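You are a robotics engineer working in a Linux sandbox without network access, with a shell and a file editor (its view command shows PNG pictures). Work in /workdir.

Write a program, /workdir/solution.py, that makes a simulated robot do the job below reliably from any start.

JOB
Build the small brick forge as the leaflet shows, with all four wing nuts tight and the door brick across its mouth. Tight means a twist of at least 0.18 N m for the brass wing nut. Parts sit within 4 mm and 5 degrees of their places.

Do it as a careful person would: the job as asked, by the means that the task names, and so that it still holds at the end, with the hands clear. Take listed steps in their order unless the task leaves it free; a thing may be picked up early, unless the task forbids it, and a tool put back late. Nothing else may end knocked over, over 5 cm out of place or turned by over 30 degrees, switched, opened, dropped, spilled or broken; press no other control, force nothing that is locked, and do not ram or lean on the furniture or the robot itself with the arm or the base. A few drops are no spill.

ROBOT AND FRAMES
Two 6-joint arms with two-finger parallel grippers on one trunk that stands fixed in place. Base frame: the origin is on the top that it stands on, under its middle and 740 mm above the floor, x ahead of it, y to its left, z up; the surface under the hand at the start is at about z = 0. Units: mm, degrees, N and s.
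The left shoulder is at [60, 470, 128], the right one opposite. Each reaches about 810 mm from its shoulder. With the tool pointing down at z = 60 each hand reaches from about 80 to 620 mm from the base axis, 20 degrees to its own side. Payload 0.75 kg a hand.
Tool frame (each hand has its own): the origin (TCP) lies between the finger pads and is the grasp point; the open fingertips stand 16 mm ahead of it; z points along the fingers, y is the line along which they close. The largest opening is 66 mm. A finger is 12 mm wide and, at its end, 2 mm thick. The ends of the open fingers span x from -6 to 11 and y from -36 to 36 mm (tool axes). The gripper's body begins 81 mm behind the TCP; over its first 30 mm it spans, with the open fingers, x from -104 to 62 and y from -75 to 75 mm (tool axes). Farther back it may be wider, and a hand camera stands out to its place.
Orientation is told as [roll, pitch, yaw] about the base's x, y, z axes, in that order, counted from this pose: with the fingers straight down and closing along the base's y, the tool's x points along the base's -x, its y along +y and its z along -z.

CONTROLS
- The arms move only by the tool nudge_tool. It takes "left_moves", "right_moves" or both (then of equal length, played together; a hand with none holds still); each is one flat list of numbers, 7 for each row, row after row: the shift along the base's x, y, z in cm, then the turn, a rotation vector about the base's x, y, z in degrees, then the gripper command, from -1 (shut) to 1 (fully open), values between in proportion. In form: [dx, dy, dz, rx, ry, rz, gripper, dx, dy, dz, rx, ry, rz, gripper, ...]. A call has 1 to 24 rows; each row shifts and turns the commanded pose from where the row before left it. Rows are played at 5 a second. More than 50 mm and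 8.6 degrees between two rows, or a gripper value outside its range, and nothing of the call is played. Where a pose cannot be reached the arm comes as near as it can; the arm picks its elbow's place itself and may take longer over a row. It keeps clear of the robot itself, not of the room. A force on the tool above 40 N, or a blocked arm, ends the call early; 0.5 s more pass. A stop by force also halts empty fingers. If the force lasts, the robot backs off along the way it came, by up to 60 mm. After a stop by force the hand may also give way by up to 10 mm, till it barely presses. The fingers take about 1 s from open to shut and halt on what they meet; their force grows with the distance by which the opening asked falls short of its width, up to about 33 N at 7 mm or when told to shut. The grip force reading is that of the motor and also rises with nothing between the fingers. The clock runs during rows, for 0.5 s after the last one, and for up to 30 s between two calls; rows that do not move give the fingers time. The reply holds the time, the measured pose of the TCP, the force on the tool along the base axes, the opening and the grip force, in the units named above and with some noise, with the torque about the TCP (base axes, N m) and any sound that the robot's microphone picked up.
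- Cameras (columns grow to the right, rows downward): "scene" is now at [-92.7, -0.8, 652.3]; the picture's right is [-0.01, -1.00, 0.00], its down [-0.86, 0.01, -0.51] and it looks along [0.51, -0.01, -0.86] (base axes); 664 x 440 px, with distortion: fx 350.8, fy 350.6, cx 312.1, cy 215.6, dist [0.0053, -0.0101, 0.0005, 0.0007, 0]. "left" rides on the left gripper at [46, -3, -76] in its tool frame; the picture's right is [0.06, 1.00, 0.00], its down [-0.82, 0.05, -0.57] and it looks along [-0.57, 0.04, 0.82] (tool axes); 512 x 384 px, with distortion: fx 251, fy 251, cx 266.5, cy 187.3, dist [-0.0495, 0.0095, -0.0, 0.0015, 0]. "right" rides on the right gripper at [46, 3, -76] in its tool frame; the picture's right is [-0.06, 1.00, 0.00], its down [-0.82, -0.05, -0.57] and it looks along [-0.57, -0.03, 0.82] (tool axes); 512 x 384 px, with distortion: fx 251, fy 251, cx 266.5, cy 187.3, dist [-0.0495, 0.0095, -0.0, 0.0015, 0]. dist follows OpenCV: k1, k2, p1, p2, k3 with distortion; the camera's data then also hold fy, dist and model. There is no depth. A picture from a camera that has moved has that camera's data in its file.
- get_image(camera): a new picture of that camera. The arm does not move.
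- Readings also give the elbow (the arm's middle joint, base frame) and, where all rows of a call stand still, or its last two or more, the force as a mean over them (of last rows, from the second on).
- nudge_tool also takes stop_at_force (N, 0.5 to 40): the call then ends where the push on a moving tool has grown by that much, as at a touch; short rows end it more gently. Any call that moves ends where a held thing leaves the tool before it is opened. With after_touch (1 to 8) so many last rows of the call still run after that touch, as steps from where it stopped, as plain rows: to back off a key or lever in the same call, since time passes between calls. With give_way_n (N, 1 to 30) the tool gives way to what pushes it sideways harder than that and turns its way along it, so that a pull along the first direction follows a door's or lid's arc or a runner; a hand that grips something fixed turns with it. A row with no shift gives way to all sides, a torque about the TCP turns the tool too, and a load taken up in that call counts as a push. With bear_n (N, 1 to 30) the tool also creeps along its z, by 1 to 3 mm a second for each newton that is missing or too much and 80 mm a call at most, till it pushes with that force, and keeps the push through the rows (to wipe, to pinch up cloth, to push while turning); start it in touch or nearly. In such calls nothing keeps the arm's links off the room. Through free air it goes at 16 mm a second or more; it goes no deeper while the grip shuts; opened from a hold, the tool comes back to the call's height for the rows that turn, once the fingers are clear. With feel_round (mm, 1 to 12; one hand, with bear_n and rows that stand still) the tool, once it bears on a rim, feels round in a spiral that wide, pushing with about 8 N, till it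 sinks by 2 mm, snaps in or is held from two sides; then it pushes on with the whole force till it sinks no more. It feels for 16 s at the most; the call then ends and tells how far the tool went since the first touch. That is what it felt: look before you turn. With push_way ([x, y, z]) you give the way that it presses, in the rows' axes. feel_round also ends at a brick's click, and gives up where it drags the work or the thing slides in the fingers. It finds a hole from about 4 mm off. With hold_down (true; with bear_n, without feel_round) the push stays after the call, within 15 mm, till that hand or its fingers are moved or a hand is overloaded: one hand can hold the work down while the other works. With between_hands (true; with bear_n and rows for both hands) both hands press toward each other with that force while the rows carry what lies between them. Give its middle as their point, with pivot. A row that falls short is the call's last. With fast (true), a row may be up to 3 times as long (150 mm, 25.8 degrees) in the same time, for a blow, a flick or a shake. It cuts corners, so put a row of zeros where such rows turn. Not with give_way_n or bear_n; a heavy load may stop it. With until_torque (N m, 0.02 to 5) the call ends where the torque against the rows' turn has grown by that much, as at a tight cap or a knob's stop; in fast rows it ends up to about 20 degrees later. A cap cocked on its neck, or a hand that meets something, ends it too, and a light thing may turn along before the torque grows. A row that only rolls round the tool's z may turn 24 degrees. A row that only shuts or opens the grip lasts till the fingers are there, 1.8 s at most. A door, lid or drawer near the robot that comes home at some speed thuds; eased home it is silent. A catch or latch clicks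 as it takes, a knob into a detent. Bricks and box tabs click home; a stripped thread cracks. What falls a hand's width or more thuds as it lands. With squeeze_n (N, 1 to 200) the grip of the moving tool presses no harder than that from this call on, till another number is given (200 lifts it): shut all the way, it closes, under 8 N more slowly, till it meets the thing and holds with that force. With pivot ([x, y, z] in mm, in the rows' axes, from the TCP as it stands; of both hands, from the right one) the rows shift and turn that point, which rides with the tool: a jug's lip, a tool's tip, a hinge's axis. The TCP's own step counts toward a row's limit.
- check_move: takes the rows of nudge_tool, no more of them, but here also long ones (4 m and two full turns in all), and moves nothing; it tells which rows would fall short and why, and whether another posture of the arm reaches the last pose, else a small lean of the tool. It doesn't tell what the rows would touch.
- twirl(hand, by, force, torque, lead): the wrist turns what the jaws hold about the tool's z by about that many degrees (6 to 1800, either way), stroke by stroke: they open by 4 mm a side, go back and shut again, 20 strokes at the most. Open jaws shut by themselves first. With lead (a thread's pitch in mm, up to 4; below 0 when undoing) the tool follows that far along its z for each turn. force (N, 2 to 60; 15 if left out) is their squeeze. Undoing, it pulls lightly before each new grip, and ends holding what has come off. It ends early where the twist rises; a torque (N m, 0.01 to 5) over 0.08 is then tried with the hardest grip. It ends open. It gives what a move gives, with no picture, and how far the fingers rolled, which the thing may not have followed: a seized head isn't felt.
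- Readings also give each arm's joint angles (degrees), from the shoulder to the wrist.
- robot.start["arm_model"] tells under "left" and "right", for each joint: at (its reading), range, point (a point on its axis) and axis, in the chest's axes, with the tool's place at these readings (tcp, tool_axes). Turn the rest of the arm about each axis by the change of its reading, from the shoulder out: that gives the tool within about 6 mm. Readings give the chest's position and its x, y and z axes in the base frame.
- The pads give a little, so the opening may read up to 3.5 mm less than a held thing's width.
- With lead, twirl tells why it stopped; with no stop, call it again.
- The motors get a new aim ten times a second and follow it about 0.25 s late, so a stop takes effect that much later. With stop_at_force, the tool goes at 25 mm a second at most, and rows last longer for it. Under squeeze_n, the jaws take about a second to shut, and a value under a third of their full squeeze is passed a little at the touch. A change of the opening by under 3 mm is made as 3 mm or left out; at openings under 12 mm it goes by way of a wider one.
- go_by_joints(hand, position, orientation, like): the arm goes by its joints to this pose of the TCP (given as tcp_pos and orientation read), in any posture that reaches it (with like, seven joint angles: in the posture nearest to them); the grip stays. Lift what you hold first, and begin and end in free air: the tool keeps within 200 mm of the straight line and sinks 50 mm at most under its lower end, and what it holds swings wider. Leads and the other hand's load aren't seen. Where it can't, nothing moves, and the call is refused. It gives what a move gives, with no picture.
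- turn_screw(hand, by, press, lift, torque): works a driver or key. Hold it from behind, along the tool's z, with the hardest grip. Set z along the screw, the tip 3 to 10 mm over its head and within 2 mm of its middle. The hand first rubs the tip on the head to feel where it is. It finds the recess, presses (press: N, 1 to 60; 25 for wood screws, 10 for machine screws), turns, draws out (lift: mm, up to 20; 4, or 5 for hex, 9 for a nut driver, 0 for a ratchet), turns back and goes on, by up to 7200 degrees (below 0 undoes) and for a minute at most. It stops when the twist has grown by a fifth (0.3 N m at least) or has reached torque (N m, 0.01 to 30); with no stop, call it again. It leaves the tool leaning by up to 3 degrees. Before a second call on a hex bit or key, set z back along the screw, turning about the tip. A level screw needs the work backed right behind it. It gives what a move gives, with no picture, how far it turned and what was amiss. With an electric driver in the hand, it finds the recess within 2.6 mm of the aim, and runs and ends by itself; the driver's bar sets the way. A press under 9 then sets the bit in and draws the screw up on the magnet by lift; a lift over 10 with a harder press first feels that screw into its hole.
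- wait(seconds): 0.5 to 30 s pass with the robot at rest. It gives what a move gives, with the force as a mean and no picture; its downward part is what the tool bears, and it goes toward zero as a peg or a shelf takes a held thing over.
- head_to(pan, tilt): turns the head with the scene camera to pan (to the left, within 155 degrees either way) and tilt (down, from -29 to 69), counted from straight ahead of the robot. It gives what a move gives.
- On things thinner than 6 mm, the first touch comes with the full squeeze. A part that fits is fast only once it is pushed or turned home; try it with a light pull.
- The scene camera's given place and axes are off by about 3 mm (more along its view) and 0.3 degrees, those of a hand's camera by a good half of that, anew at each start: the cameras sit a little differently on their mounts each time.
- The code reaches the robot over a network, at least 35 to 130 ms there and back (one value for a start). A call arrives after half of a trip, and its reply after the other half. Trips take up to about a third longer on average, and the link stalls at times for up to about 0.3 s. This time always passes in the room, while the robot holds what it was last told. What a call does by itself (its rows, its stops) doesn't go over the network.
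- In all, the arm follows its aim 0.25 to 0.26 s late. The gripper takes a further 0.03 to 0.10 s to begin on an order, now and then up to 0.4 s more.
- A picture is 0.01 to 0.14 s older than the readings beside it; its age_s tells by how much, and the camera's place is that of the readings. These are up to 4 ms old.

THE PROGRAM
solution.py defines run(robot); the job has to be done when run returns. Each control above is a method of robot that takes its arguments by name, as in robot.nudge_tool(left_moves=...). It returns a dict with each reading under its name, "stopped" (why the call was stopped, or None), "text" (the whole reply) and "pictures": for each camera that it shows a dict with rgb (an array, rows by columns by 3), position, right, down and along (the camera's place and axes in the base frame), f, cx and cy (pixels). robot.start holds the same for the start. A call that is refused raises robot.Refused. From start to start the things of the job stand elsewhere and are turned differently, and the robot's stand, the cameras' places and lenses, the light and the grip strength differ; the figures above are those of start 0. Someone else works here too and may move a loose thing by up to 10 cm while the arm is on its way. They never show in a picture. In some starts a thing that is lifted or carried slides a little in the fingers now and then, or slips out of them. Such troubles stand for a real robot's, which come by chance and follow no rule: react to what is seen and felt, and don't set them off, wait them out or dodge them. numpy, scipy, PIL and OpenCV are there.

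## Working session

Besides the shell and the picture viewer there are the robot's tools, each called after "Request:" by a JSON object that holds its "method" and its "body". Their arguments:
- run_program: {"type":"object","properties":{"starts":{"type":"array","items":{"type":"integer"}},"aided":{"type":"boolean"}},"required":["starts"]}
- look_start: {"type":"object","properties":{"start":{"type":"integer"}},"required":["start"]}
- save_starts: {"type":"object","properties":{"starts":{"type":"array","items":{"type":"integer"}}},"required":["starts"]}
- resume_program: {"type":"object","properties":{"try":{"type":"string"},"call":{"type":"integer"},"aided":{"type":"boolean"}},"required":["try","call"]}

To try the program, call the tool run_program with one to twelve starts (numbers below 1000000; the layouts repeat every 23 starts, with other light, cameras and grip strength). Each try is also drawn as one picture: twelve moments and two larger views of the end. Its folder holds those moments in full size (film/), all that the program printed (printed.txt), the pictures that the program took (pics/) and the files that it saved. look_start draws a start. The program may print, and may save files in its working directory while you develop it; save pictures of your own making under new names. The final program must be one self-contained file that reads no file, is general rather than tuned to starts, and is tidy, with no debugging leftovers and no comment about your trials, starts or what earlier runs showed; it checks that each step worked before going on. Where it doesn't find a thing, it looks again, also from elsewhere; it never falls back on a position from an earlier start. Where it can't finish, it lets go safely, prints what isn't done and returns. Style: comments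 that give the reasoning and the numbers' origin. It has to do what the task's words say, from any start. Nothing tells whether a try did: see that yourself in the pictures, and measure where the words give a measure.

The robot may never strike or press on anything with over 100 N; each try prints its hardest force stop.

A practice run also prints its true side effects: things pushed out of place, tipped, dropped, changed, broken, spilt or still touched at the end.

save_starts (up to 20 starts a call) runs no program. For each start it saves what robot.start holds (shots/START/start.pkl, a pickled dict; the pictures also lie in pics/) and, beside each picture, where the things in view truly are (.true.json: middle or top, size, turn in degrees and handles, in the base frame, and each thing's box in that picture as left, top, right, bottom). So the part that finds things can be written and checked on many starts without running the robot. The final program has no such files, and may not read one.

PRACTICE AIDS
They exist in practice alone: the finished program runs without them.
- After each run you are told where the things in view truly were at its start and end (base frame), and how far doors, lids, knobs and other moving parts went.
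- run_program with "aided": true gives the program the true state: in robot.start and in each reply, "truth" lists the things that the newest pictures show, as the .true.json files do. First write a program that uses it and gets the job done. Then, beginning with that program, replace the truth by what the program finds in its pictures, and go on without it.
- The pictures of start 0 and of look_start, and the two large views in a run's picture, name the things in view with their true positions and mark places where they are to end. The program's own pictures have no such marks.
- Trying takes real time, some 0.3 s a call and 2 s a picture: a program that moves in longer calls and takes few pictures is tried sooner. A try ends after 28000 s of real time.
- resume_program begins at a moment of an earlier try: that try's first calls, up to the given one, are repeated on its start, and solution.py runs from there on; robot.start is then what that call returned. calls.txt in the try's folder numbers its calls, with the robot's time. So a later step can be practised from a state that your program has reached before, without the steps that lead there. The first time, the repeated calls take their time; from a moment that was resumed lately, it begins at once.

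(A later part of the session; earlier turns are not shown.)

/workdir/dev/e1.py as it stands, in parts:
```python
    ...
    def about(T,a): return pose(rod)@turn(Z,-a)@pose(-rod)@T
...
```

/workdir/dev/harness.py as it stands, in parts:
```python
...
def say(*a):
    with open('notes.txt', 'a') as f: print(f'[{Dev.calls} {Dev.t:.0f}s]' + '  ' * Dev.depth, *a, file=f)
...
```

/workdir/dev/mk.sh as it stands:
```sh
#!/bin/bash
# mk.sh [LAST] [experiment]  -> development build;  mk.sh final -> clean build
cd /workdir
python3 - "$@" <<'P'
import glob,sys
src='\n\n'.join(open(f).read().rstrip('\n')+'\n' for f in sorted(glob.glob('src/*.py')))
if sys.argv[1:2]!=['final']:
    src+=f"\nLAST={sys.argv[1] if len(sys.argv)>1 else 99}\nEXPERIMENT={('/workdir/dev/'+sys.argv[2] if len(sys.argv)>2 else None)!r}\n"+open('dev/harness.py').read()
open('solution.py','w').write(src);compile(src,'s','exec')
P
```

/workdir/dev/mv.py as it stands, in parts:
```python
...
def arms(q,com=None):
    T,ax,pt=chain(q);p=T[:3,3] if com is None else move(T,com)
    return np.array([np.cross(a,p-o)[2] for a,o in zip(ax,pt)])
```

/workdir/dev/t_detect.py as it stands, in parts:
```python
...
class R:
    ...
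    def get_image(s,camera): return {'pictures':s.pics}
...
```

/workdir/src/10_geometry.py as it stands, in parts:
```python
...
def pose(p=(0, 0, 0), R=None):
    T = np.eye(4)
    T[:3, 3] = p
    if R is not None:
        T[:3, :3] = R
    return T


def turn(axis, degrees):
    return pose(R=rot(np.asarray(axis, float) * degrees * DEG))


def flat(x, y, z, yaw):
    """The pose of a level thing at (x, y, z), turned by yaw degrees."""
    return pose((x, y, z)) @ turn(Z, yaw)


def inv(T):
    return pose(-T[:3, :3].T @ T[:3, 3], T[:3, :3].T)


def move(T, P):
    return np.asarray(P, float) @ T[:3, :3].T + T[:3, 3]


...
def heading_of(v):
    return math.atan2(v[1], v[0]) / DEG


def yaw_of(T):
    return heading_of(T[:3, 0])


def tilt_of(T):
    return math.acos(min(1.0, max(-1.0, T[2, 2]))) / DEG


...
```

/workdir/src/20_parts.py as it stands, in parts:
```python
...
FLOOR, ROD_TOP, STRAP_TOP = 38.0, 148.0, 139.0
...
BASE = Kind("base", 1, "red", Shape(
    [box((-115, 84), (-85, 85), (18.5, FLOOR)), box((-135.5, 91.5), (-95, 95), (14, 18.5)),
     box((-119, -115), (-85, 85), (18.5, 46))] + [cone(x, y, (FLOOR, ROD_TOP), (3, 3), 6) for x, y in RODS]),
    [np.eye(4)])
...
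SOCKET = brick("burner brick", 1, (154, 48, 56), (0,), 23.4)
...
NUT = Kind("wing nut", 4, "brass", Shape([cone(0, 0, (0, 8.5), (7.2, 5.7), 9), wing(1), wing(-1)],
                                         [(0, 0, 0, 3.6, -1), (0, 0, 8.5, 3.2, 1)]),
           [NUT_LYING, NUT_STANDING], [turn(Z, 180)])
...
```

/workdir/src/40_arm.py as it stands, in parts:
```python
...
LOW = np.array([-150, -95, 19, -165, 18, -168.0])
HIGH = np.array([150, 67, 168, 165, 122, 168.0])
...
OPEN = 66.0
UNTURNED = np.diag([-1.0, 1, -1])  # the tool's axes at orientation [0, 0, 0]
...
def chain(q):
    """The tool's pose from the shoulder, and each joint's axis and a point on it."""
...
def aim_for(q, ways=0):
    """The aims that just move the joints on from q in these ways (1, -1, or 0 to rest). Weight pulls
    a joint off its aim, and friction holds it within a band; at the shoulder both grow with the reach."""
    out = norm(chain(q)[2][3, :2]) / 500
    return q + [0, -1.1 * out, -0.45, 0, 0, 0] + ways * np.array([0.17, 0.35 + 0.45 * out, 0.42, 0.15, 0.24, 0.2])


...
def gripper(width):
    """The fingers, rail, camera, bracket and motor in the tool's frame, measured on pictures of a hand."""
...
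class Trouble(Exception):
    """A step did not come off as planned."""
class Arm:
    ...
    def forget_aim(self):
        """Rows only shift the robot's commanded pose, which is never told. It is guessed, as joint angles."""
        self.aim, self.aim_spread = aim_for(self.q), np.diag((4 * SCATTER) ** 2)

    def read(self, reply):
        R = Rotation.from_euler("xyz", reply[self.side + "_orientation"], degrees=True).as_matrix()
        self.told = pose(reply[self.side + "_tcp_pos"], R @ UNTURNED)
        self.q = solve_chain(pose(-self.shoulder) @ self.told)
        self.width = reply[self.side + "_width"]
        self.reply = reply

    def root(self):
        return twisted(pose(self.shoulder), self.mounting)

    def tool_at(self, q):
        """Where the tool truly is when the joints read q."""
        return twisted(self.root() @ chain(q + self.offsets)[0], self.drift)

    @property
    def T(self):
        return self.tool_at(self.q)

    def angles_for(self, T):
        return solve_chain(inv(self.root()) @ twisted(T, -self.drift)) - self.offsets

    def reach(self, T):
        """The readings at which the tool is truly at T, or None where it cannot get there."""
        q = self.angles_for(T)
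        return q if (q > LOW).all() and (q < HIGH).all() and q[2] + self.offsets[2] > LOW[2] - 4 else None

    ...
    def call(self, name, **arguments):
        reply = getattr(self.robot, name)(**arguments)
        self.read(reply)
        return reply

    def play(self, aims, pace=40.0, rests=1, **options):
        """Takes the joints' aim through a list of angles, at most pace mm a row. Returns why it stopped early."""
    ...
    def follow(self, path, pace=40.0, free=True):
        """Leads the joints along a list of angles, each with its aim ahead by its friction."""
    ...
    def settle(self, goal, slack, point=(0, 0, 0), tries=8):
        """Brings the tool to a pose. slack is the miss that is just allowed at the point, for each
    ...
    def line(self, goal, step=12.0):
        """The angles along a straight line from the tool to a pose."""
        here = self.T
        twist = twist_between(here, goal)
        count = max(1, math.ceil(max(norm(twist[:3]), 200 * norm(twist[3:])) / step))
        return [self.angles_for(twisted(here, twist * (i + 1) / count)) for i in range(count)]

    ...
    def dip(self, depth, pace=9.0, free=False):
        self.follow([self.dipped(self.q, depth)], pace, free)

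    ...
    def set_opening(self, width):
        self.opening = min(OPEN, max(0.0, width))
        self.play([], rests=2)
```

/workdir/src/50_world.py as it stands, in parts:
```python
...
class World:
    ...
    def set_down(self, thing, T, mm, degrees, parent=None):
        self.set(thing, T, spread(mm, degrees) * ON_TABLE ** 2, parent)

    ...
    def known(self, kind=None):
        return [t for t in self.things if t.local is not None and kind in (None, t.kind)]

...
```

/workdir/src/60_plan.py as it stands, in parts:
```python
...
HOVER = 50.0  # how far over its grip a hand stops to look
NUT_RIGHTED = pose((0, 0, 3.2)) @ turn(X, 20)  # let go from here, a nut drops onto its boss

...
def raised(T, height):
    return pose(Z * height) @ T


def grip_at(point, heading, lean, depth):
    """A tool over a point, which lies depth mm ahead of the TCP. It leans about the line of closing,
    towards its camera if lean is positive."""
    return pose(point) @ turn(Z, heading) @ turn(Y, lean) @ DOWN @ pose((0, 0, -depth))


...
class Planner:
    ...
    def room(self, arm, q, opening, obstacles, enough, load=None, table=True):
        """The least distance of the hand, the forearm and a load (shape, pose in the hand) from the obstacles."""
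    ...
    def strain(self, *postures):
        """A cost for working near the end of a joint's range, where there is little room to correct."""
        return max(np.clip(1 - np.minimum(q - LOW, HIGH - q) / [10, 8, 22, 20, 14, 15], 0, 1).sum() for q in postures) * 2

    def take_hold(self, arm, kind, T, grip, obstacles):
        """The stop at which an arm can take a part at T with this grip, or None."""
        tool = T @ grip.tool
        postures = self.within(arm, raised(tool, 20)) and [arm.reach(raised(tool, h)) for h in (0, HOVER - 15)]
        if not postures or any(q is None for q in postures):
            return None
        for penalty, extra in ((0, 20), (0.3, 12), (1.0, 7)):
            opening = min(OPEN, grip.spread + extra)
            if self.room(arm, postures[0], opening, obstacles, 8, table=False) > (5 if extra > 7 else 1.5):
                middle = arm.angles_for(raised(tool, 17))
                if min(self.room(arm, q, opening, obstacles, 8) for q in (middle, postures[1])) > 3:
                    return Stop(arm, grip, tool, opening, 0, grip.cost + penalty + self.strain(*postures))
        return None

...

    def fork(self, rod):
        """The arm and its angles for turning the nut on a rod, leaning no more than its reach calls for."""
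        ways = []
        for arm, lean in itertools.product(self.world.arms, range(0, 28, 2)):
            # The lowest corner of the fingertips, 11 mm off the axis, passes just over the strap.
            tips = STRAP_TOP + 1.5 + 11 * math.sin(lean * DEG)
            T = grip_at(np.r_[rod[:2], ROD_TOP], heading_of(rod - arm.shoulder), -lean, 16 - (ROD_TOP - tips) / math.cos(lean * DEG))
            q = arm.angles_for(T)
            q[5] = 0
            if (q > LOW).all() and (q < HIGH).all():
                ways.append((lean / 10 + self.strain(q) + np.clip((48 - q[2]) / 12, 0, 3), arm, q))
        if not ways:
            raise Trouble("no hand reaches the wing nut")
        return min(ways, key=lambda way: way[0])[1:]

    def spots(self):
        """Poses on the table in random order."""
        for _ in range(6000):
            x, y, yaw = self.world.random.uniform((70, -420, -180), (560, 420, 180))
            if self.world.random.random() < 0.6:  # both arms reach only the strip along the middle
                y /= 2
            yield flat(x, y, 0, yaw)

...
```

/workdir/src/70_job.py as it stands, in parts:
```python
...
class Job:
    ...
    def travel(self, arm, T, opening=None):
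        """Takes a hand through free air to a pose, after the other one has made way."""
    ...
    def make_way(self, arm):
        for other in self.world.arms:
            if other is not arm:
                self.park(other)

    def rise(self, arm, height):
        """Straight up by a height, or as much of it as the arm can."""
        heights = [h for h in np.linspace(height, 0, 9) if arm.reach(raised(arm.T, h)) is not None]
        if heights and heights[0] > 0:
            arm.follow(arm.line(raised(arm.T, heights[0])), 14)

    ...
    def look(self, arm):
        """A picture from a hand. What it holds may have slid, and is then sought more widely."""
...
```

```bash
cd /workdir; cut -c1-190 runs/023_start1/notes.txt | grep -v 'follow' | head -150
```

```text
[400 0s] resumed 0.19999999999998863 /workdir/tmp/ck/018_start1_400.pkl
[402 624s] up tip [ 51.   58.5 168.1] q [  53.02   34.61   48.75   -1.98   89.45 -129.62] e [-0.04 -1.85 -0.45  0.07 -0.02 -0.38] w 44.8 t 623.7
[403 625s] dn tip [ 51.   59.5 154.6] q [  53.05   36.03   48.69   -1.92   89.48 -130.18] e [-0.07 -0.31 -0.39  0.01 -0.05  0.18] w 44.8 t 624.6
[404 628s] roll tip [ 50.9  59.6 150.1] q [53.05 36.24 49.16 -1.9  89.11 89.9 ] e [-0.08 -0.51 -0.86 -0.01  0.33  0.1 ] w 44.8 t 627.7
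[405 631s] up tip [ 51.2  57.7 166.2] q [  53.02   34.65   49.     -2.15   89.38 -129.8 ] e [-0.04 -1.9  -0.71  0.24  0.05 -0.2 ] w 44.8 t 631.3
[406 632s] dn tip [ 50.7  58.9 154.4] q [  53.02   35.91   48.93   -1.89   89.44 -129.7 ] e [-0.05 -0.19 -0.64 -0.02 -0.01 -0.3 ] w 44.8 t 632.1
[407 635s] roll tip [ 51.7  58.7 151.1] q [53.   36.29 48.86 -2.09 89.44 89.82] e [-0.02 -0.57 -0.56  0.18 -0.01  0.18] w 44.8 t 635.3
[408 639s] up tip [ 50.8  58.  165.8] q [  53.     34.79   48.82   -1.99   89.55 -129.81] e [-0.03 -2.04 -0.52  0.08 -0.11 -0.19] w 44.8 t 638.9
[409 640s] dn tip [ 51.8  59.  155.6] q [  52.97   35.76   49.     -1.98   89.18 -129.87] e [ 0.   -0.04 -0.7   0.07  0.25 -0.13] w 44.8 t 639.7
[410 643s] roll tip [ 50.7  58.6 151.6] q [52.99 36.22 48.88 -1.89 89.6  89.83] e [-0.02 -0.5  -0.58 -0.02 -0.16  0.17] w 44.8 t 642.9
[411 646s] up tip [ 50.9  58.5 167.2] q [  52.98   34.64   48.86   -1.87   89.36 -129.84] e [-0.   -1.88 -0.56 -0.04  0.07 -0.16] w 44.8 t 646.5
[412 647s] dn tip [ 51.5  59.2 152.9] q [  52.99   36.17   48.77   -1.94   89.42 -129.82] e [-0.02 -0.45 -0.47  0.03  0.01 -0.18] w 44.8 t 647.3
[413 650s] roll tip [ 52.1  59.2 150.9] q [53.   36.38 48.76 -2.09 89.36 89.82] e [-0.02 -0.66 -0.46  0.18  0.07  0.18] w 44.8 t 650.5
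[414 654s] up tip [ 51.2  58.3 167.3] q [  52.98   34.57   48.97   -1.98   89.27 -129.64] e [-0.01 -1.81 -0.67  0.07  0.16 -0.36] w 44.8 t 654.1
[415 655s] dn rows tip [ 52.   58.6 154.6] q [  52.94   35.91   48.9    -2.     89.32 -130.19] e [ 0.03 -0.19 -0.61  0.09  0.11  0.19] w 44.8 t 655.0
[416 659s] roll gbj tip [ 51.6  58.9 151.5] q [52.94 36.34 48.71 -1.89 89.55 89.78] e [ 0.03 -0.62 -0.41 -0.02 -0.12  0.22] w 44.8 t 658.6
[417 662s] up tip [ 51.4  57.9 167. ] q [  52.93   34.64   48.88   -1.94   89.41 -129.79] e [ 0.04 -1.89 -0.59  0.04  0.02 -0.21] w 44.8 t 662.2
[418 663s] dn rows tip [ 52.   58.7 155.3] q [  52.93   35.89   48.82   -1.96   89.37 -129.9 ] e [ 0.04 -0.17 -0.52  0.05  0.06 -0.1 ] w 44.8 t 663.2
[419 667s] roll gbj tip [ 52.1  59.4 150.9] q [52.93 36.43 48.67 -1.88 89.4  89.77] e [ 0.04 -0.71 -0.37 -0.02  0.03  0.23] w 44.8 t 666.7
[420 670s] up tip [ 51.6  57.9 167.8] q [  52.93   34.57   48.88   -1.98   89.36 -129.6 ] e [ 0.05 -1.81 -0.58  0.07  0.07 -0.4 ] w 44.8 t 670.3
[421 671s] dn rows tip [ 52.1  58.6 153.3] q [  52.95   36.16   48.69   -2.07   89.51 -129.97] e [ 0.02 -0.44 -0.4   0.16 -0.08 -0.03] w 44.8 t 671.4
[422 675s] roll gbj tip [ 51.7  59.1 151.8] q [52.94 36.19 48.94 -1.87 89.26 89.58] e [ 0.03 -0.47 -0.64 -0.04  0.17  0.42] w 44.8 t 675.0
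[423 679s] up tip [ 51.5  57.6 166.1] q [  52.96   34.75   48.84   -2.08   89.5  -129.76] e [ 0.02 -2.   -0.55  0.17 -0.07 -0.24] w 44.8 t 678.6
[424 680s] dn rows tip [ 52.5  59.  150.2] q [  52.93   36.55   48.58   -2.04   89.52 -129.97] e [ 0.04 -0.83 -0.28  0.14 -0.08 -0.03] w 44.8 t 679.5
[425 683s] roll gbj tip [ 52.   59.  149.3] q [52.96 36.49 48.86 -2.   89.35 89.89] e [ 0.02 -0.77 -0.56  0.09  0.08  0.11] w 44.8 t 683.1
[426 684s] small q1 tip [ 50.8  59.7 149. ] q [53.07 36.46 48.97 -1.93 89.28 90.22] e [ 0.21 -0.74 -0.67  0.02  0.15 -0.22] w 44.8 t 683.9
[427 685s] small q1 tip [ 48.2  61.1 149.7] q [53.37 36.56 48.61 -1.93 89.73 90.21] e [ 0.21 -0.84 -0.31  0.02 -0.3  -0.21] w 44.8 t 684.7
[428 686s] small q1 tip [ 44.5  63.9 149.8] q [53.92 36.58 48.58 -2.13 89.74 90.24] e [-0.05 -0.86 -0.29  0.22 -0.31 -0.24] w 44.8 t 685.5
[429 686s] small q1 tip [ 48.3  61.1 150. ] q [53.39 36.59 48.52 -2.02 89.8  90.12] e [-0.12 -0.87 -0.22  0.11 -0.37 -0.12] w 44.8 t 686.3
[430 687s] small q1 tip [ 50.5  59.5 150.2] q [53.12 36.61 48.43 -2.   89.85 89.94] e [-0.14 -0.89 -0.14  0.09 -0.42  0.06] w 44.8 t 687.0
[431 688s] small q1 tip [ 51.5  58.7 150.5] q [53.03 36.5  48.59 -2.12 89.72 90.15] e [-0.36 -0.77 -0.29  0.21 -0.29 -0.15] w 44.8 t 687.8
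[432 689s] small q3 tip [ 52.9  57.9 148.7] q [52.82 36.62 48.71 -2.   89.57 89.96] e [-0.15 -0.9  -0.11  0.09 -0.14  0.04] w 44.8 t 688.6
[433 689s] small q3 tip [ 52.4  57.  145.3] q [52.8  36.57 49.41 -2.   89.22 89.96] e [-0.12 -0.85 -0.51  0.09  0.21  0.04] w 44.8 t 689.4
[434 690s] small q3 tip [ 51.9  56.5 145.2] q [52.77 36.56 49.43 -1.89 89.4  89.83] e [-0.09 -0.84 -0.23 -0.02  0.03  0.17] w 44.8 t 690.2
[435 691s] small q3 tip [ 52.2  56.9 145.5] q [52.77 36.51 49.48 -1.89 89.21 89.83] e [-0.09 -0.79 -0.88 -0.02  0.22  0.17] w 44.8 t 691.0
[436 692s] small q3 tip [ 52.5  57.3 146.6] q [52.77 36.69 48.96 -1.89 89.55 89.82] e [-0.09 -0.97 -0.66 -0.02 -0.12  0.18] w 44.8 t 691.8
[437 692s] small q3 tip [ 53.6  58.8 149.9] q [52.77 36.65 48.47 -1.89 89.48 89.81] e [-0.1  -0.93 -0.47 -0.02 -0.05  0.19] w 44.8 t 692.5
[438 693s] small q3 tip [ 53.8  58.9 150. ] q [52.76 36.71 48.33 -1.89 89.55 89.8 ] e [-0.09 -0.99 -0.64 -0.02 -0.12  0.2 ] w 44.8 t 693.3
[439 694s] small q3 tip [ 54.6  60.2 154.4] q [52.78 36.75 47.48 -1.89 89.87 89.79] e [-0.11 -1.03 -0.08 -0.02 -0.44  0.21] w 44.8 t 694.1
[442 699s] look right corr [ 0.4  0.1 -0.2] 0.1 base:0.91 roof b:0.43 strap:0.76 wing n:0.81 burner:0.80 short :0.63 wall b:0.61 strap:1.00 wall b:0.70 roof b:0.91 wall b:0.90 short :0.48 wa
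[442 699s] over tip [ 52.1  19.1 167.3] q [  50.18   26.59   62.28   -1.56   84.12 -132.76] e [-0.17 -1.87 -0.04  0.15 -0.24 -0.2 ] w 16.6 t 698.9
[444 702s] touch tip [ 49.9  20.  142.9] q [  50.36   28.01   64.41   -1.44   82.33 -132.42] e [ 0.18 -0.19 -0.16 -0.05 -0.02  0.19] w 16.6 t 701.9
[444 702s]    lowest 141.1
[445 703s] touch tip [ 49.9  20.  142.8] q [  50.36   28.01   64.43   -1.44   82.32 -132.42] e [ 0.18  0.06 -0.17 -0.05 -0.01  0.19] w 17.0 t 702.9
[445 703s]    lowest 141.0
[446 704s] touch tip [ 50.   20.2 142.7] q [  50.37   28.18   64.16   -1.44   82.55 -132.42] e [ 0.18  0.14  0.09 -0.06 -0.24  0.19] w 17.0 t 703.9
[446 704s]    lowest 140.9
[447 705s] touch tip [ 50.   20.2 142.7] q [  50.37   28.18   64.16   -1.44   82.55 -132.42] e [ 0.18  0.39  0.09 -0.06 -0.24  0.19] w 17.0 t 704.9
[447 705s]    lowest 140.9
[448 706s] touch tip [ 50.1  20.3 142.7] q [  50.37   28.21   64.11   -1.44   82.58 -132.42] e [ 0.18  0.61  0.14 -0.06 -0.27  0.19] w 17.0 t 705.8
[448 706s]    lowest 140.9
[452 710s] look right corr [ 0.1  0.1 -0. ] 0.2 wing n:0.92 burner:0.80 roof b:0.68 strap:1.00 roof b:0.96 strap:0.88 wall b:0.45 wall b:0.92 cpu 0.1
[452 710s] over tip [ 52.4  18.2 166.2] q [ 50.17  26.17  63.19  -1.7   83.35 -42.62] e [-0.14 -1.86 -0.04  0.18 -0.23 -0.22] w 16.6 t 710.2
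[454 713s] touch tip [ 51.   21.9 143.3] q [ 50.3   29.26  62.17  -1.16  84.22 -42.75] e [ 0.13 -0.51 -0.54  0.11 -0.07 -0.25] w 16.6 t 713.0
[454 713s]    lowest 141.7
[455 714s] touch tip [ 51.   22.  143.3] q [ 50.3   29.28  62.14  -1.16  84.23 -42.74] e [ 0.13 -0.28 -0.51  0.11 -0.08 -0.26] w 16.6 t 713.9
[455 714s]    lowest 141.7
[456 715s] touch tip [ 51.3  22.3 143.2] q [ 50.33  29.33  62.09  -1.24  84.18 -42.61] e [ 0.1  -0.08 -0.45  0.2  -0.03 -0.39] w 17.0 t 714.9
[456 715s]    lowest 141.6
[457 716s] touch tip [ 51.8  22.7 143.1] q [ 50.33  29.35  62.08  -1.25  84.02 -42.6 ] e [ 0.1   0.15 -0.45  0.2   0.13 -0.4 ] w 17.0 t 715.9
[457 716s]    lowest 141.5
[458 717s] touch tip [ 51.8  22.9 143.1] q [ 50.33  29.52  61.8   -1.23  84.28 -42.82] e [ 0.1   0.23 -0.16  0.18 -0.13 -0.18] w 17.0 t 716.9
[458 717s]    lowest 141.5
[462 721s] look right corr [-0.2 -0.1  0.5] 0.1 strap:0.88 roof b:0.97 burner:0.78(0.0,0.5) wing n:0.80 door b:0.89 base:0.82 wall b:0.67 cpu 0.1
[462 721s] over tip [ 51.8  18.6 166.9] q [50.19 26.2  63.1  -1.58 83.41 47.34] e [-0.15 -1.86 -0.04  0.16 -0.24 -0.21] w 16.6 t 721.2
[464 724s] touch tip [ 50.8  22.  145.2] q [50.42 28.85 62.63 -1.38 83.68 47.11] e [ 0.14 -0.17 -1.    0.13  0.37 -0.2 ] w 16.6 t 724.2
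[464 724s]    lowest 143.4
[465 725s] touch tip [ 51.   22.5 143.8] q [50.42 29.24 62.23 -1.37 83.98 47.13] e [ 0.13 -0.3  -0.6   0.12  0.07 -0.22] w 17.0 t 725.2
[465 725s]    lowest 142.1
[466 726s] touch tip [ 51.3  22.8 143.7] q [50.42 29.22 62.29 -1.38 83.81 47.12] e [ 0.13 -0.03 -0.65  0.13  0.24 -0.21] w 17.0 t 726.1
[466 726s]    lowest 142.0
[467 727s] touch tip [ 51.4  22.9 143.6] q [50.41 29.51 61.81 -1.35 84.27 46.92] e [ 0.14 -0.07 -0.18  0.1  -0.22 -0.01] w 17.0 t 727.1
[467 727s]    lowest 141.9
[468 728s] touch tip [ 51.4  22.9 143.6] q [50.41 29.51 61.81 -1.35 84.27 46.92] e [ 0.14  0.18 -0.18  0.1  -0.22 -0.01] w 17.0 t 728.1
[468 728s]    lowest 141.9
[469 729s] END [('base@[338.3 -90.9  -0. ]/0', False), ('leaflet@[ 566.6 -123.1   -0. ]/0', False), ('holder@[427.5 316.3  -0. ]/2', False), ('wall brick@[338.4 -30.6  54.1]/0', True), ('wal
```

```bash
cd /workdir; cat > dev/e2.py <<'E'
def experiment(job):
    w=job.world;arm=w.arms[1]
    job.rise(arm,30)
    S=flat(371,-301,28,39)
    if not w.known(SOCKET): w.set_down([t for t in w.things if t.kind is SOCKET][0],S,3,3)
    S=w.known(SOCKET)[0]
    for p,o,lean in (((40,0,28),17,0),((40,0,28),30,0),((0,-70,-28),17,0),((0,-70,-28),50,0),((0,-70,-28),17,20),((0,-70,-28),17,-20)):
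        T=grip_at(move(S.T,p),39+(180 if p[0] else 90),lean,16)
        job.travel(arm,raised(T,40),o);job.look(arm)
        T=grip_at(move(S.T,p),39+(180 if p[0] else 90),lean,16)
        arm.follow(arm.line(raised(T,10)),10);job.look(arm)
        for j in range(4):
            arm.dip(4 if j else 8);say(p,o,lean,'lowest',(move(arm.T,gripper(o).corners)[:,2].min()-move(S.T,p)[2]).round(1),(arm.aim-arm.q).round(2))
        job.rise(arm,40)
E
dev/mk.sh 99 e2.py
```

```text
(no output)
```

Request:
{"method": "resume_program", "body": {"try": "018_start1", "call": 400}}

```text
start 1: the program ran to its end; ended at 638 s after 15 calls; force stops 0; side effects: none; picture: runs/024_start1/film.png
truly, at the start (base frame, mm): forge base middle [313.0, -90.0, 74.0], turned -90.0 degrees; wall brick middle [292.0, 51.0, 16.0], turned -84.0 degrees; wall brick middle [173.0, 172.0, 16.0], turned -100.0 degrees; wall brick middle [128.0, -27.0, 16.0], turned -153.0 degrees; wall brick middle [293.0, 355.0, 16.0], turned 126.0 degrees; short brick middle [492.0, 8.0, 16.0], turned 36.0 degrees; roof brick middle [62.0, -184.0, 16.0], turned -156.0 degrees; clamp strap middle [265.0, -434.0, 15.0], turned -8.0 degrees; short brick middle [485.0, 214.0, 16.0], turned -145.0 degrees; roof brick middle [585.0, -432.0, 16.0], turned -19.0 degrees; clamp strap middle [257.0, -490.0, 15.0], turned -8.0 degrees; burner brick middle [368.0, -300.0, 28.0], turned -141.0 degrees; gas burner middle [421.0, 131.0, 74.0], turned -130.0 degrees; door brick middle [497.0, -162.0, 37.0], turned 90.0 degrees; brass wing nut middle [397.0, -540.0, 5.0], turned 104.0 degrees; brass wing nut middle [407.0, -640.0, 5.0], turned -79.0 degrees
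truly, at the end (base frame, mm): forge base middle [314.0, -90.0, 74.0], turned -90.0 degrees; wall brick middle [336.0, -30.0, 54.0], turned 90.0 degrees; wall brick middle [336.0, -31.0, 86.0], turned 90.0 degrees; wall brick middle [335.0, -150.0, 54.0], turned 90.0 degrees; wall brick middle [334.0, -150.0, 86.0], turned 90.0 degrees; short brick middle [392.0, -91.0, 54.0], turned 90.0 degrees; roof brick middle [385.0, -91.0, 118.0], turned 90.0 degrees; clamp strap middle [386.0, -89.0, 137.0], turned 90.0 degrees; short brick middle [392.0, -93.0, 86.0], turned -90.0 degrees; roof brick middle [285.0, -91.0, 118.0], turned 90.0 degrees; clamp strap middle [285.0, -89.0, 137.0], turned 90.0 degrees; burner brick middle [298.0, -303.0, 28.0], turned -141.0 degrees; gas burner middle [421.0, 131.0, 74.0], turned -130.0 degrees; door brick middle [497.0, -162.0, 37.0], turned 90.0 degrees; brass wing nut middle [397.0, -540.0, 5.0], turned 104.0 degrees; brass wing nut middle [407.0, -640.0, 5.0], turned -79.0 degrees
Traceback (most recent call last):
  File "solution.py", line 1802, in run
    if EXPERIMENT: exec(open(EXPERIMENT).read(), globals()); experiment(job)
                                                             ~~~~~~~~~~^^^^^
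  File "<string>", line 13, in experiment
  File "solution.py", line 52, in move
    return np.asarray(P, float) @ T[:3, :3].T + T[:3, 3]
                                  ~^^^^^^^^
TypeError: 'NoneType' object is not subscriptable

calls 415 time 638.3 cpu 1 done 10 troubles 0
```

```bash
cd /workdir; cut -c1-190 runs/024_start1/notes.txt | grep -v 'follow' | head -150
```

```text
[400 0s] resumed 0.19999999999998863 /workdir/tmp/ck/018_start1_400.pkl
[403 624s] look right corr [ 0.4  0.2 -0.7] 0.0 base:0.53 door b:0.90 wall b:0.31 burner:1.00(0.7,0.3) cpu 0.2
[405 626s] look right corr [ 0.  -0.1 -0.2] 0.0 door b:0.83 base:0.46 burner:1.00 cpu 0.1
[406 628s] (40, 0, 28) 17 0 lowest 1.6 [ 0.   -0.05 -0.43 -0.18 -0.03  0.16]
[407 629s] (40, 0, 28) 17 0 lowest 1.5 [ 0.1   0.36 -0.4  -0.2  -0.04  0.18]
[408 630s] (40, 0, 28) 17 0 lowest 1.5 [ 0.04  0.32 -0.35 -0.09 -0.14  0.08]
[409 631s] (40, 0, 28) 17 0 lowest 1.5 [ 0.    0.39 -0.45  0.    0.    0.  ]
[412 634s] look right corr [-0.  -0.1  0.2] 0.0 door b:0.86 base:0.48 burner:0.04 wall b:0.31 cpu 0.1
[414 636s] look right corr [-0.  -0.   0.2] 0.0 door b:0.80 base:0.40 burner:0.03 cpu 0.1
[414 636s] refind . burner brick@[ 371.7 -301.2   28. ]/39
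[415 638s] Traceback (most recent call last):
  File "solution.py", line 1802, in run
    if EXPERIMENT: exec(open(EXPERIMENT).read(), globals()); experiment(job)
                                                             ~~~~~~~~~~^^^^^
  File "<string>", line 13, in experiment
  File "solution.py", line 52, in move
    return np.asarray(P, float) @ T[:3, :3].T + T[:3, 3]
                                  ~^^^^^^^^
TypeError: 'NoneType' object is not subscriptable

[415 638s] END [('base@[338.4 -90.9  -0.1]/0', False), ('leaflet@[ 566.6 -123.1   -0. ]/0', False), ('holder@[427.5 316.3  -0. ]/2', False), ('wall brick@[338.5 -30.5  54. ]/0', True), ('wal
```

```bash
cd /workdir; python3 - <<'E'
p='src/40_arm.py';s=open(p).read()
s=s.replace('''    @property
    def twist(self):''','''    def set_aim(self, aim):
        """Goes to an aim that is told outright, which clears what the rows' errors have added up to."""
        T = pose(self.shoulder) @ chain(aim)[0]
        mirror = [-1, 1, 1, -1, 1, -1] if self.side == "left" else 1
        try:
            stopped = self.call("go_by_joints", hand=self.side, position=T[:3, 3].tolist(), like=np.insert(aim * mirror, 2, 0).tolist(),
                                orientation=Rotation.from_matrix(T[:3, :3] @ UNTURNED).as_euler("xyz", degrees=True).tolist())["stopped"]
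            self.forget_aim()
            self.aim = self.aim if stopped else aim
        except self.robot.Refused:
            stopped = self.play([np.r_[aim[:5], self.aim[5]], aim])
        if stopped:
            raise Trouble(f"the {self.side} arm was stopped: {stopped}")

    @property
    def twist(self):''')
open(p,'w').write(s)
p='src/60_plan.py';s=open(p).read()
a=s.index('    def fork(self, rod):');b=s.index('    def spots(self):')
s=s[:a]+'''    def fork(self, nut):
        """The arm and its angles for screwing a nut down, leaning no more than its reach calls for."""
        rod, obstacles, ways = np.r_[nut.T[:2, 3], ROD_TOP], self.obstacles(nut), []
        # The fingers close round the rod, so it is no obstacle to them.
        obstacles = [(shape, T) for shape, T in obstacles if shape is not BASE.shape]
        for arm, lean, aside in itertools.product(self.world.arms, range(0, 28, 2), (0, 30, -30)):
            T = grip_at(rod, heading_of(rod - arm.shoulder) + aside, -lean, 16)
            q = np.r_[arm.angles_for(T)[:5], 0]
            if (q > LOW).all() and (q < HIGH).all():
                ways.append((lean / 10 + abs(aside) / 60 + self.strain(q) + np.clip((48 - q[2]) / 12, 0, 3), arm, T))
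        for _, arm, T in sorted(ways, key=lambda way: way[0]):
            for tips in np.arange(5.0, 13):  # over the strap; higher up they would miss the wings
                q = np.r_[arm.angles_for(T @ pose(Z * (STRAP_TOP + tips - ROD_TOP) / T[2, 2]))[:5], 0]
                if all(self.room(arm, np.r_[q[:5], roll], opening, obstacles, 8) > 4.5
                       for roll in range(-150, 151, 20) for opening in (FORK, PAST_WINGS)):
                    return arm, q
        raise Trouble("no hand has room to turn the wing nut")

'''+s[b:]
s=s.replace('''NUT_RIGHTED = ''','''# Openings: the fingers stand either side of a nut's boss and push its wings, or pass round the wings.
FORK, PAST_WINGS = 17.0, 42.0
FIRST_TURN = 45.0  # a thread takes within 30 degrees
NUT_RIGHTED = ''')
s=s.replace('''        if not postures or any(q is None for q in postures):
            return None
        opening = min(OPEN, grip.spread + 9)''','''        if postures and kind is NUT and goal.final:
            postures.append(arm.reach(about(goal.T, -FIRST_TURN) @ raised(tool, goal.gate)))
        if not postures or any(q is None for q in postures):
            return None
        opening = min(OPEN, grip.spread + 9)''')
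s=s.replace('''def grip_at(''','''def about(T, degrees):
    """A turn about the upright line through a pose."""
    return pose(T[:3, 3]) @ turn(Z, degrees) @ pose(-T[:3, 3])


def grip_at(''')
open(p,'w').write(s)
E
cat > dev/e2.py <<'E'
def screw_down(self, nut):
    world, tips = self.world, 16 * Z
    arm, q = self.plan.fork(nut)
    def st(tag):
        r=arm.reply;say(tag,'tip',move(inv(world.base.T),move(arm.T,(0,0,16))).round(1),'tilt',round(180-tilt_of(arm.T),1),'q6',arm.q[5].round(1),'e',(arm.aim-arm.q).round(2),'tw',round(arm.twist,2),'w',arm.width,'t',r['time_s'])
    def tr():
        r=self.robot.get_image(camera=arm.side);say('TRUTH',[(t['centre'],t['yaw']) for t in r.get('truth',[]) if 'nut' in t['name'] and t['centre'][2]>100 or 'base' in t['name']])
    self.make_way(arm)
    wings = yaw_of(inv(arm.tool_at(q)) @ nut.T)
    q[5] = (wings + 160) % 180 - 160
    say('fork',q,move(inv(world.base.T),move(arm.tool_at(q),(0,0,16))))
    self.travel(arm, raised(arm.tool_at(q), 25), PAST_WINGS)
    self.look(arm)
    arm.follow(arm.line(arm.tool_at(q)), 10)
    seated=0
    for k in range(22):
        q[5] = (wings + 160) % 180 - 160
        arm.set_aim(aim_for(q));st('back')
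        arm.settle(arm.tool_at(q), (1.5, 1.5, 2, 2, 2, 8), tips, tries=4)
        if k%3==0 or seated: tr()
        arm.opening = FORK
        arm.play([aim_for(q)], rests=2);st('shut')
        s = arm.roll(90, until_torque=0.15);st(f'stroke {k} {bool(s)}')
        wings = arm.q[5] - 39
        if s:
            tr()
            q[5] = arm.q[5] - 8
            arm.set_aim(aim_for(q))
            arm.settle(arm.tool_at(q), (2.5, 2.5, 2, 2, 2, 8), tips, tries=3)
            arm.set_opening(0);st('squeezed')
            for j in range(14):
                if arm.twist>0.5: break
                arm.roll(arm.aim[5]+5);st(f'  tight {j}')
            seated+=arm.twist>0.5
            tr();wings=arm.q[5]-20
            arm.roll(arm.q[5]-3)
        arm.set_opening(PAST_WINGS)
        if seated>1: break
    self.rise(arm,25);tr()
def experiment(job):
    w=job.world;nut=[n for n in w.known(NUT) if n.T[2,3]>100][0]
    job.rise(w.arms[1],25)
    screw_down(job,nut)
E
dev/mk.sh 99 e2.py
```

```text
(no output)
```

Request:
{"method": "resume_program", "body": {"try": "018_start1", "call": 400, "aided": true}}

```text
start 1: the program ran to its end; ended at 924 s after 227 calls; force stops 0; side effects: none; picture: runs/025_start1/film.png
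truly, at the start (base frame, mm): forge base middle [313.0, -90.0, 74.0], turned -90.0 degrees; wall brick middle [292.0, 51.0, 16.0], turned -84.0 degrees; wall brick middle [173.0, 172.0, 16.0], turned -100.0 degrees; wall brick middle [128.0, -27.0, 16.0], turned -153.0 degrees; wall brick middle [293.0, 355.0, 16.0], turned 126.0 degrees; short brick middle [492.0, 8.0, 16.0], turned 36.0 degrees; roof brick middle [62.0, -184.0, 16.0], turned -156.0 degrees; clamp strap middle [265.0, -434.0, 15.0], turned -8.0 degrees; short brick middle [485.0, 214.0, 16.0], turned -145.0 degrees; roof brick middle [585.0, -432.0, 16.0], turned -19.0 degrees; clamp strap middle [257.0, -490.0, 15.0], turned -8.0 degrees; burner brick middle [368.0, -300.0, 28.0], turned -141.0 degrees; gas burner middle [421.0, 131.0, 74.0], turned -130.0 degrees; door brick middle [497.0, -162.0, 37.0], turned 90.0 degrees; brass wing nut middle [397.0, -540.0, 5.0], turned 104.0 degrees; brass wing nut middle [407.0, -640.0, 5.0], turned -79.0 degrees
truly, at the end (base frame, mm): forge base middle [323.0, -106.0, 74.0], turned -100.0 degrees; wall brick middle [356.0, -52.0, 54.0], turned 80.0 degrees; wall brick middle [356.0, -53.0, 86.0], turned 80.0 degrees; wall brick middle [334.0, -169.0, 54.0], turned 79.0 degrees; wall brick middle [333.0, -169.0, 86.0], turned 80.0 degrees; short brick middle [401.0, -122.0, 54.0], turned 80.0 degrees; roof brick middle [394.0, -120.0, 118.0], turned 79.0 degrees; clamp strap middle [394.0, -120.0, 136.0], turned 79.0 degrees; short brick middle [400.0, -123.0, 86.0], turned -100.0 degrees; roof brick middle [295.0, -102.0, 118.0], turned 80.0 degrees; clamp strap middle [295.0, -101.0, 136.0], turned 80.0 degrees; burner brick middle [368.0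, -300.0, 28.0], turned -141.0 degrees; gas burner middle [421.0, 131.0, 74.0], turned -130.0 degrees; door brick middle [497.0, -162.0, 37.0], turned 90.0 degrees; brass wing nut middle [375.0, -431.0, 5.0], turned -120.0 degrees; brass wing nut middle [405.0, -61.0, 148.0], turned -105.0 degrees
calls 627 time 924.3 cpu 2 done 10 troubles 0
```

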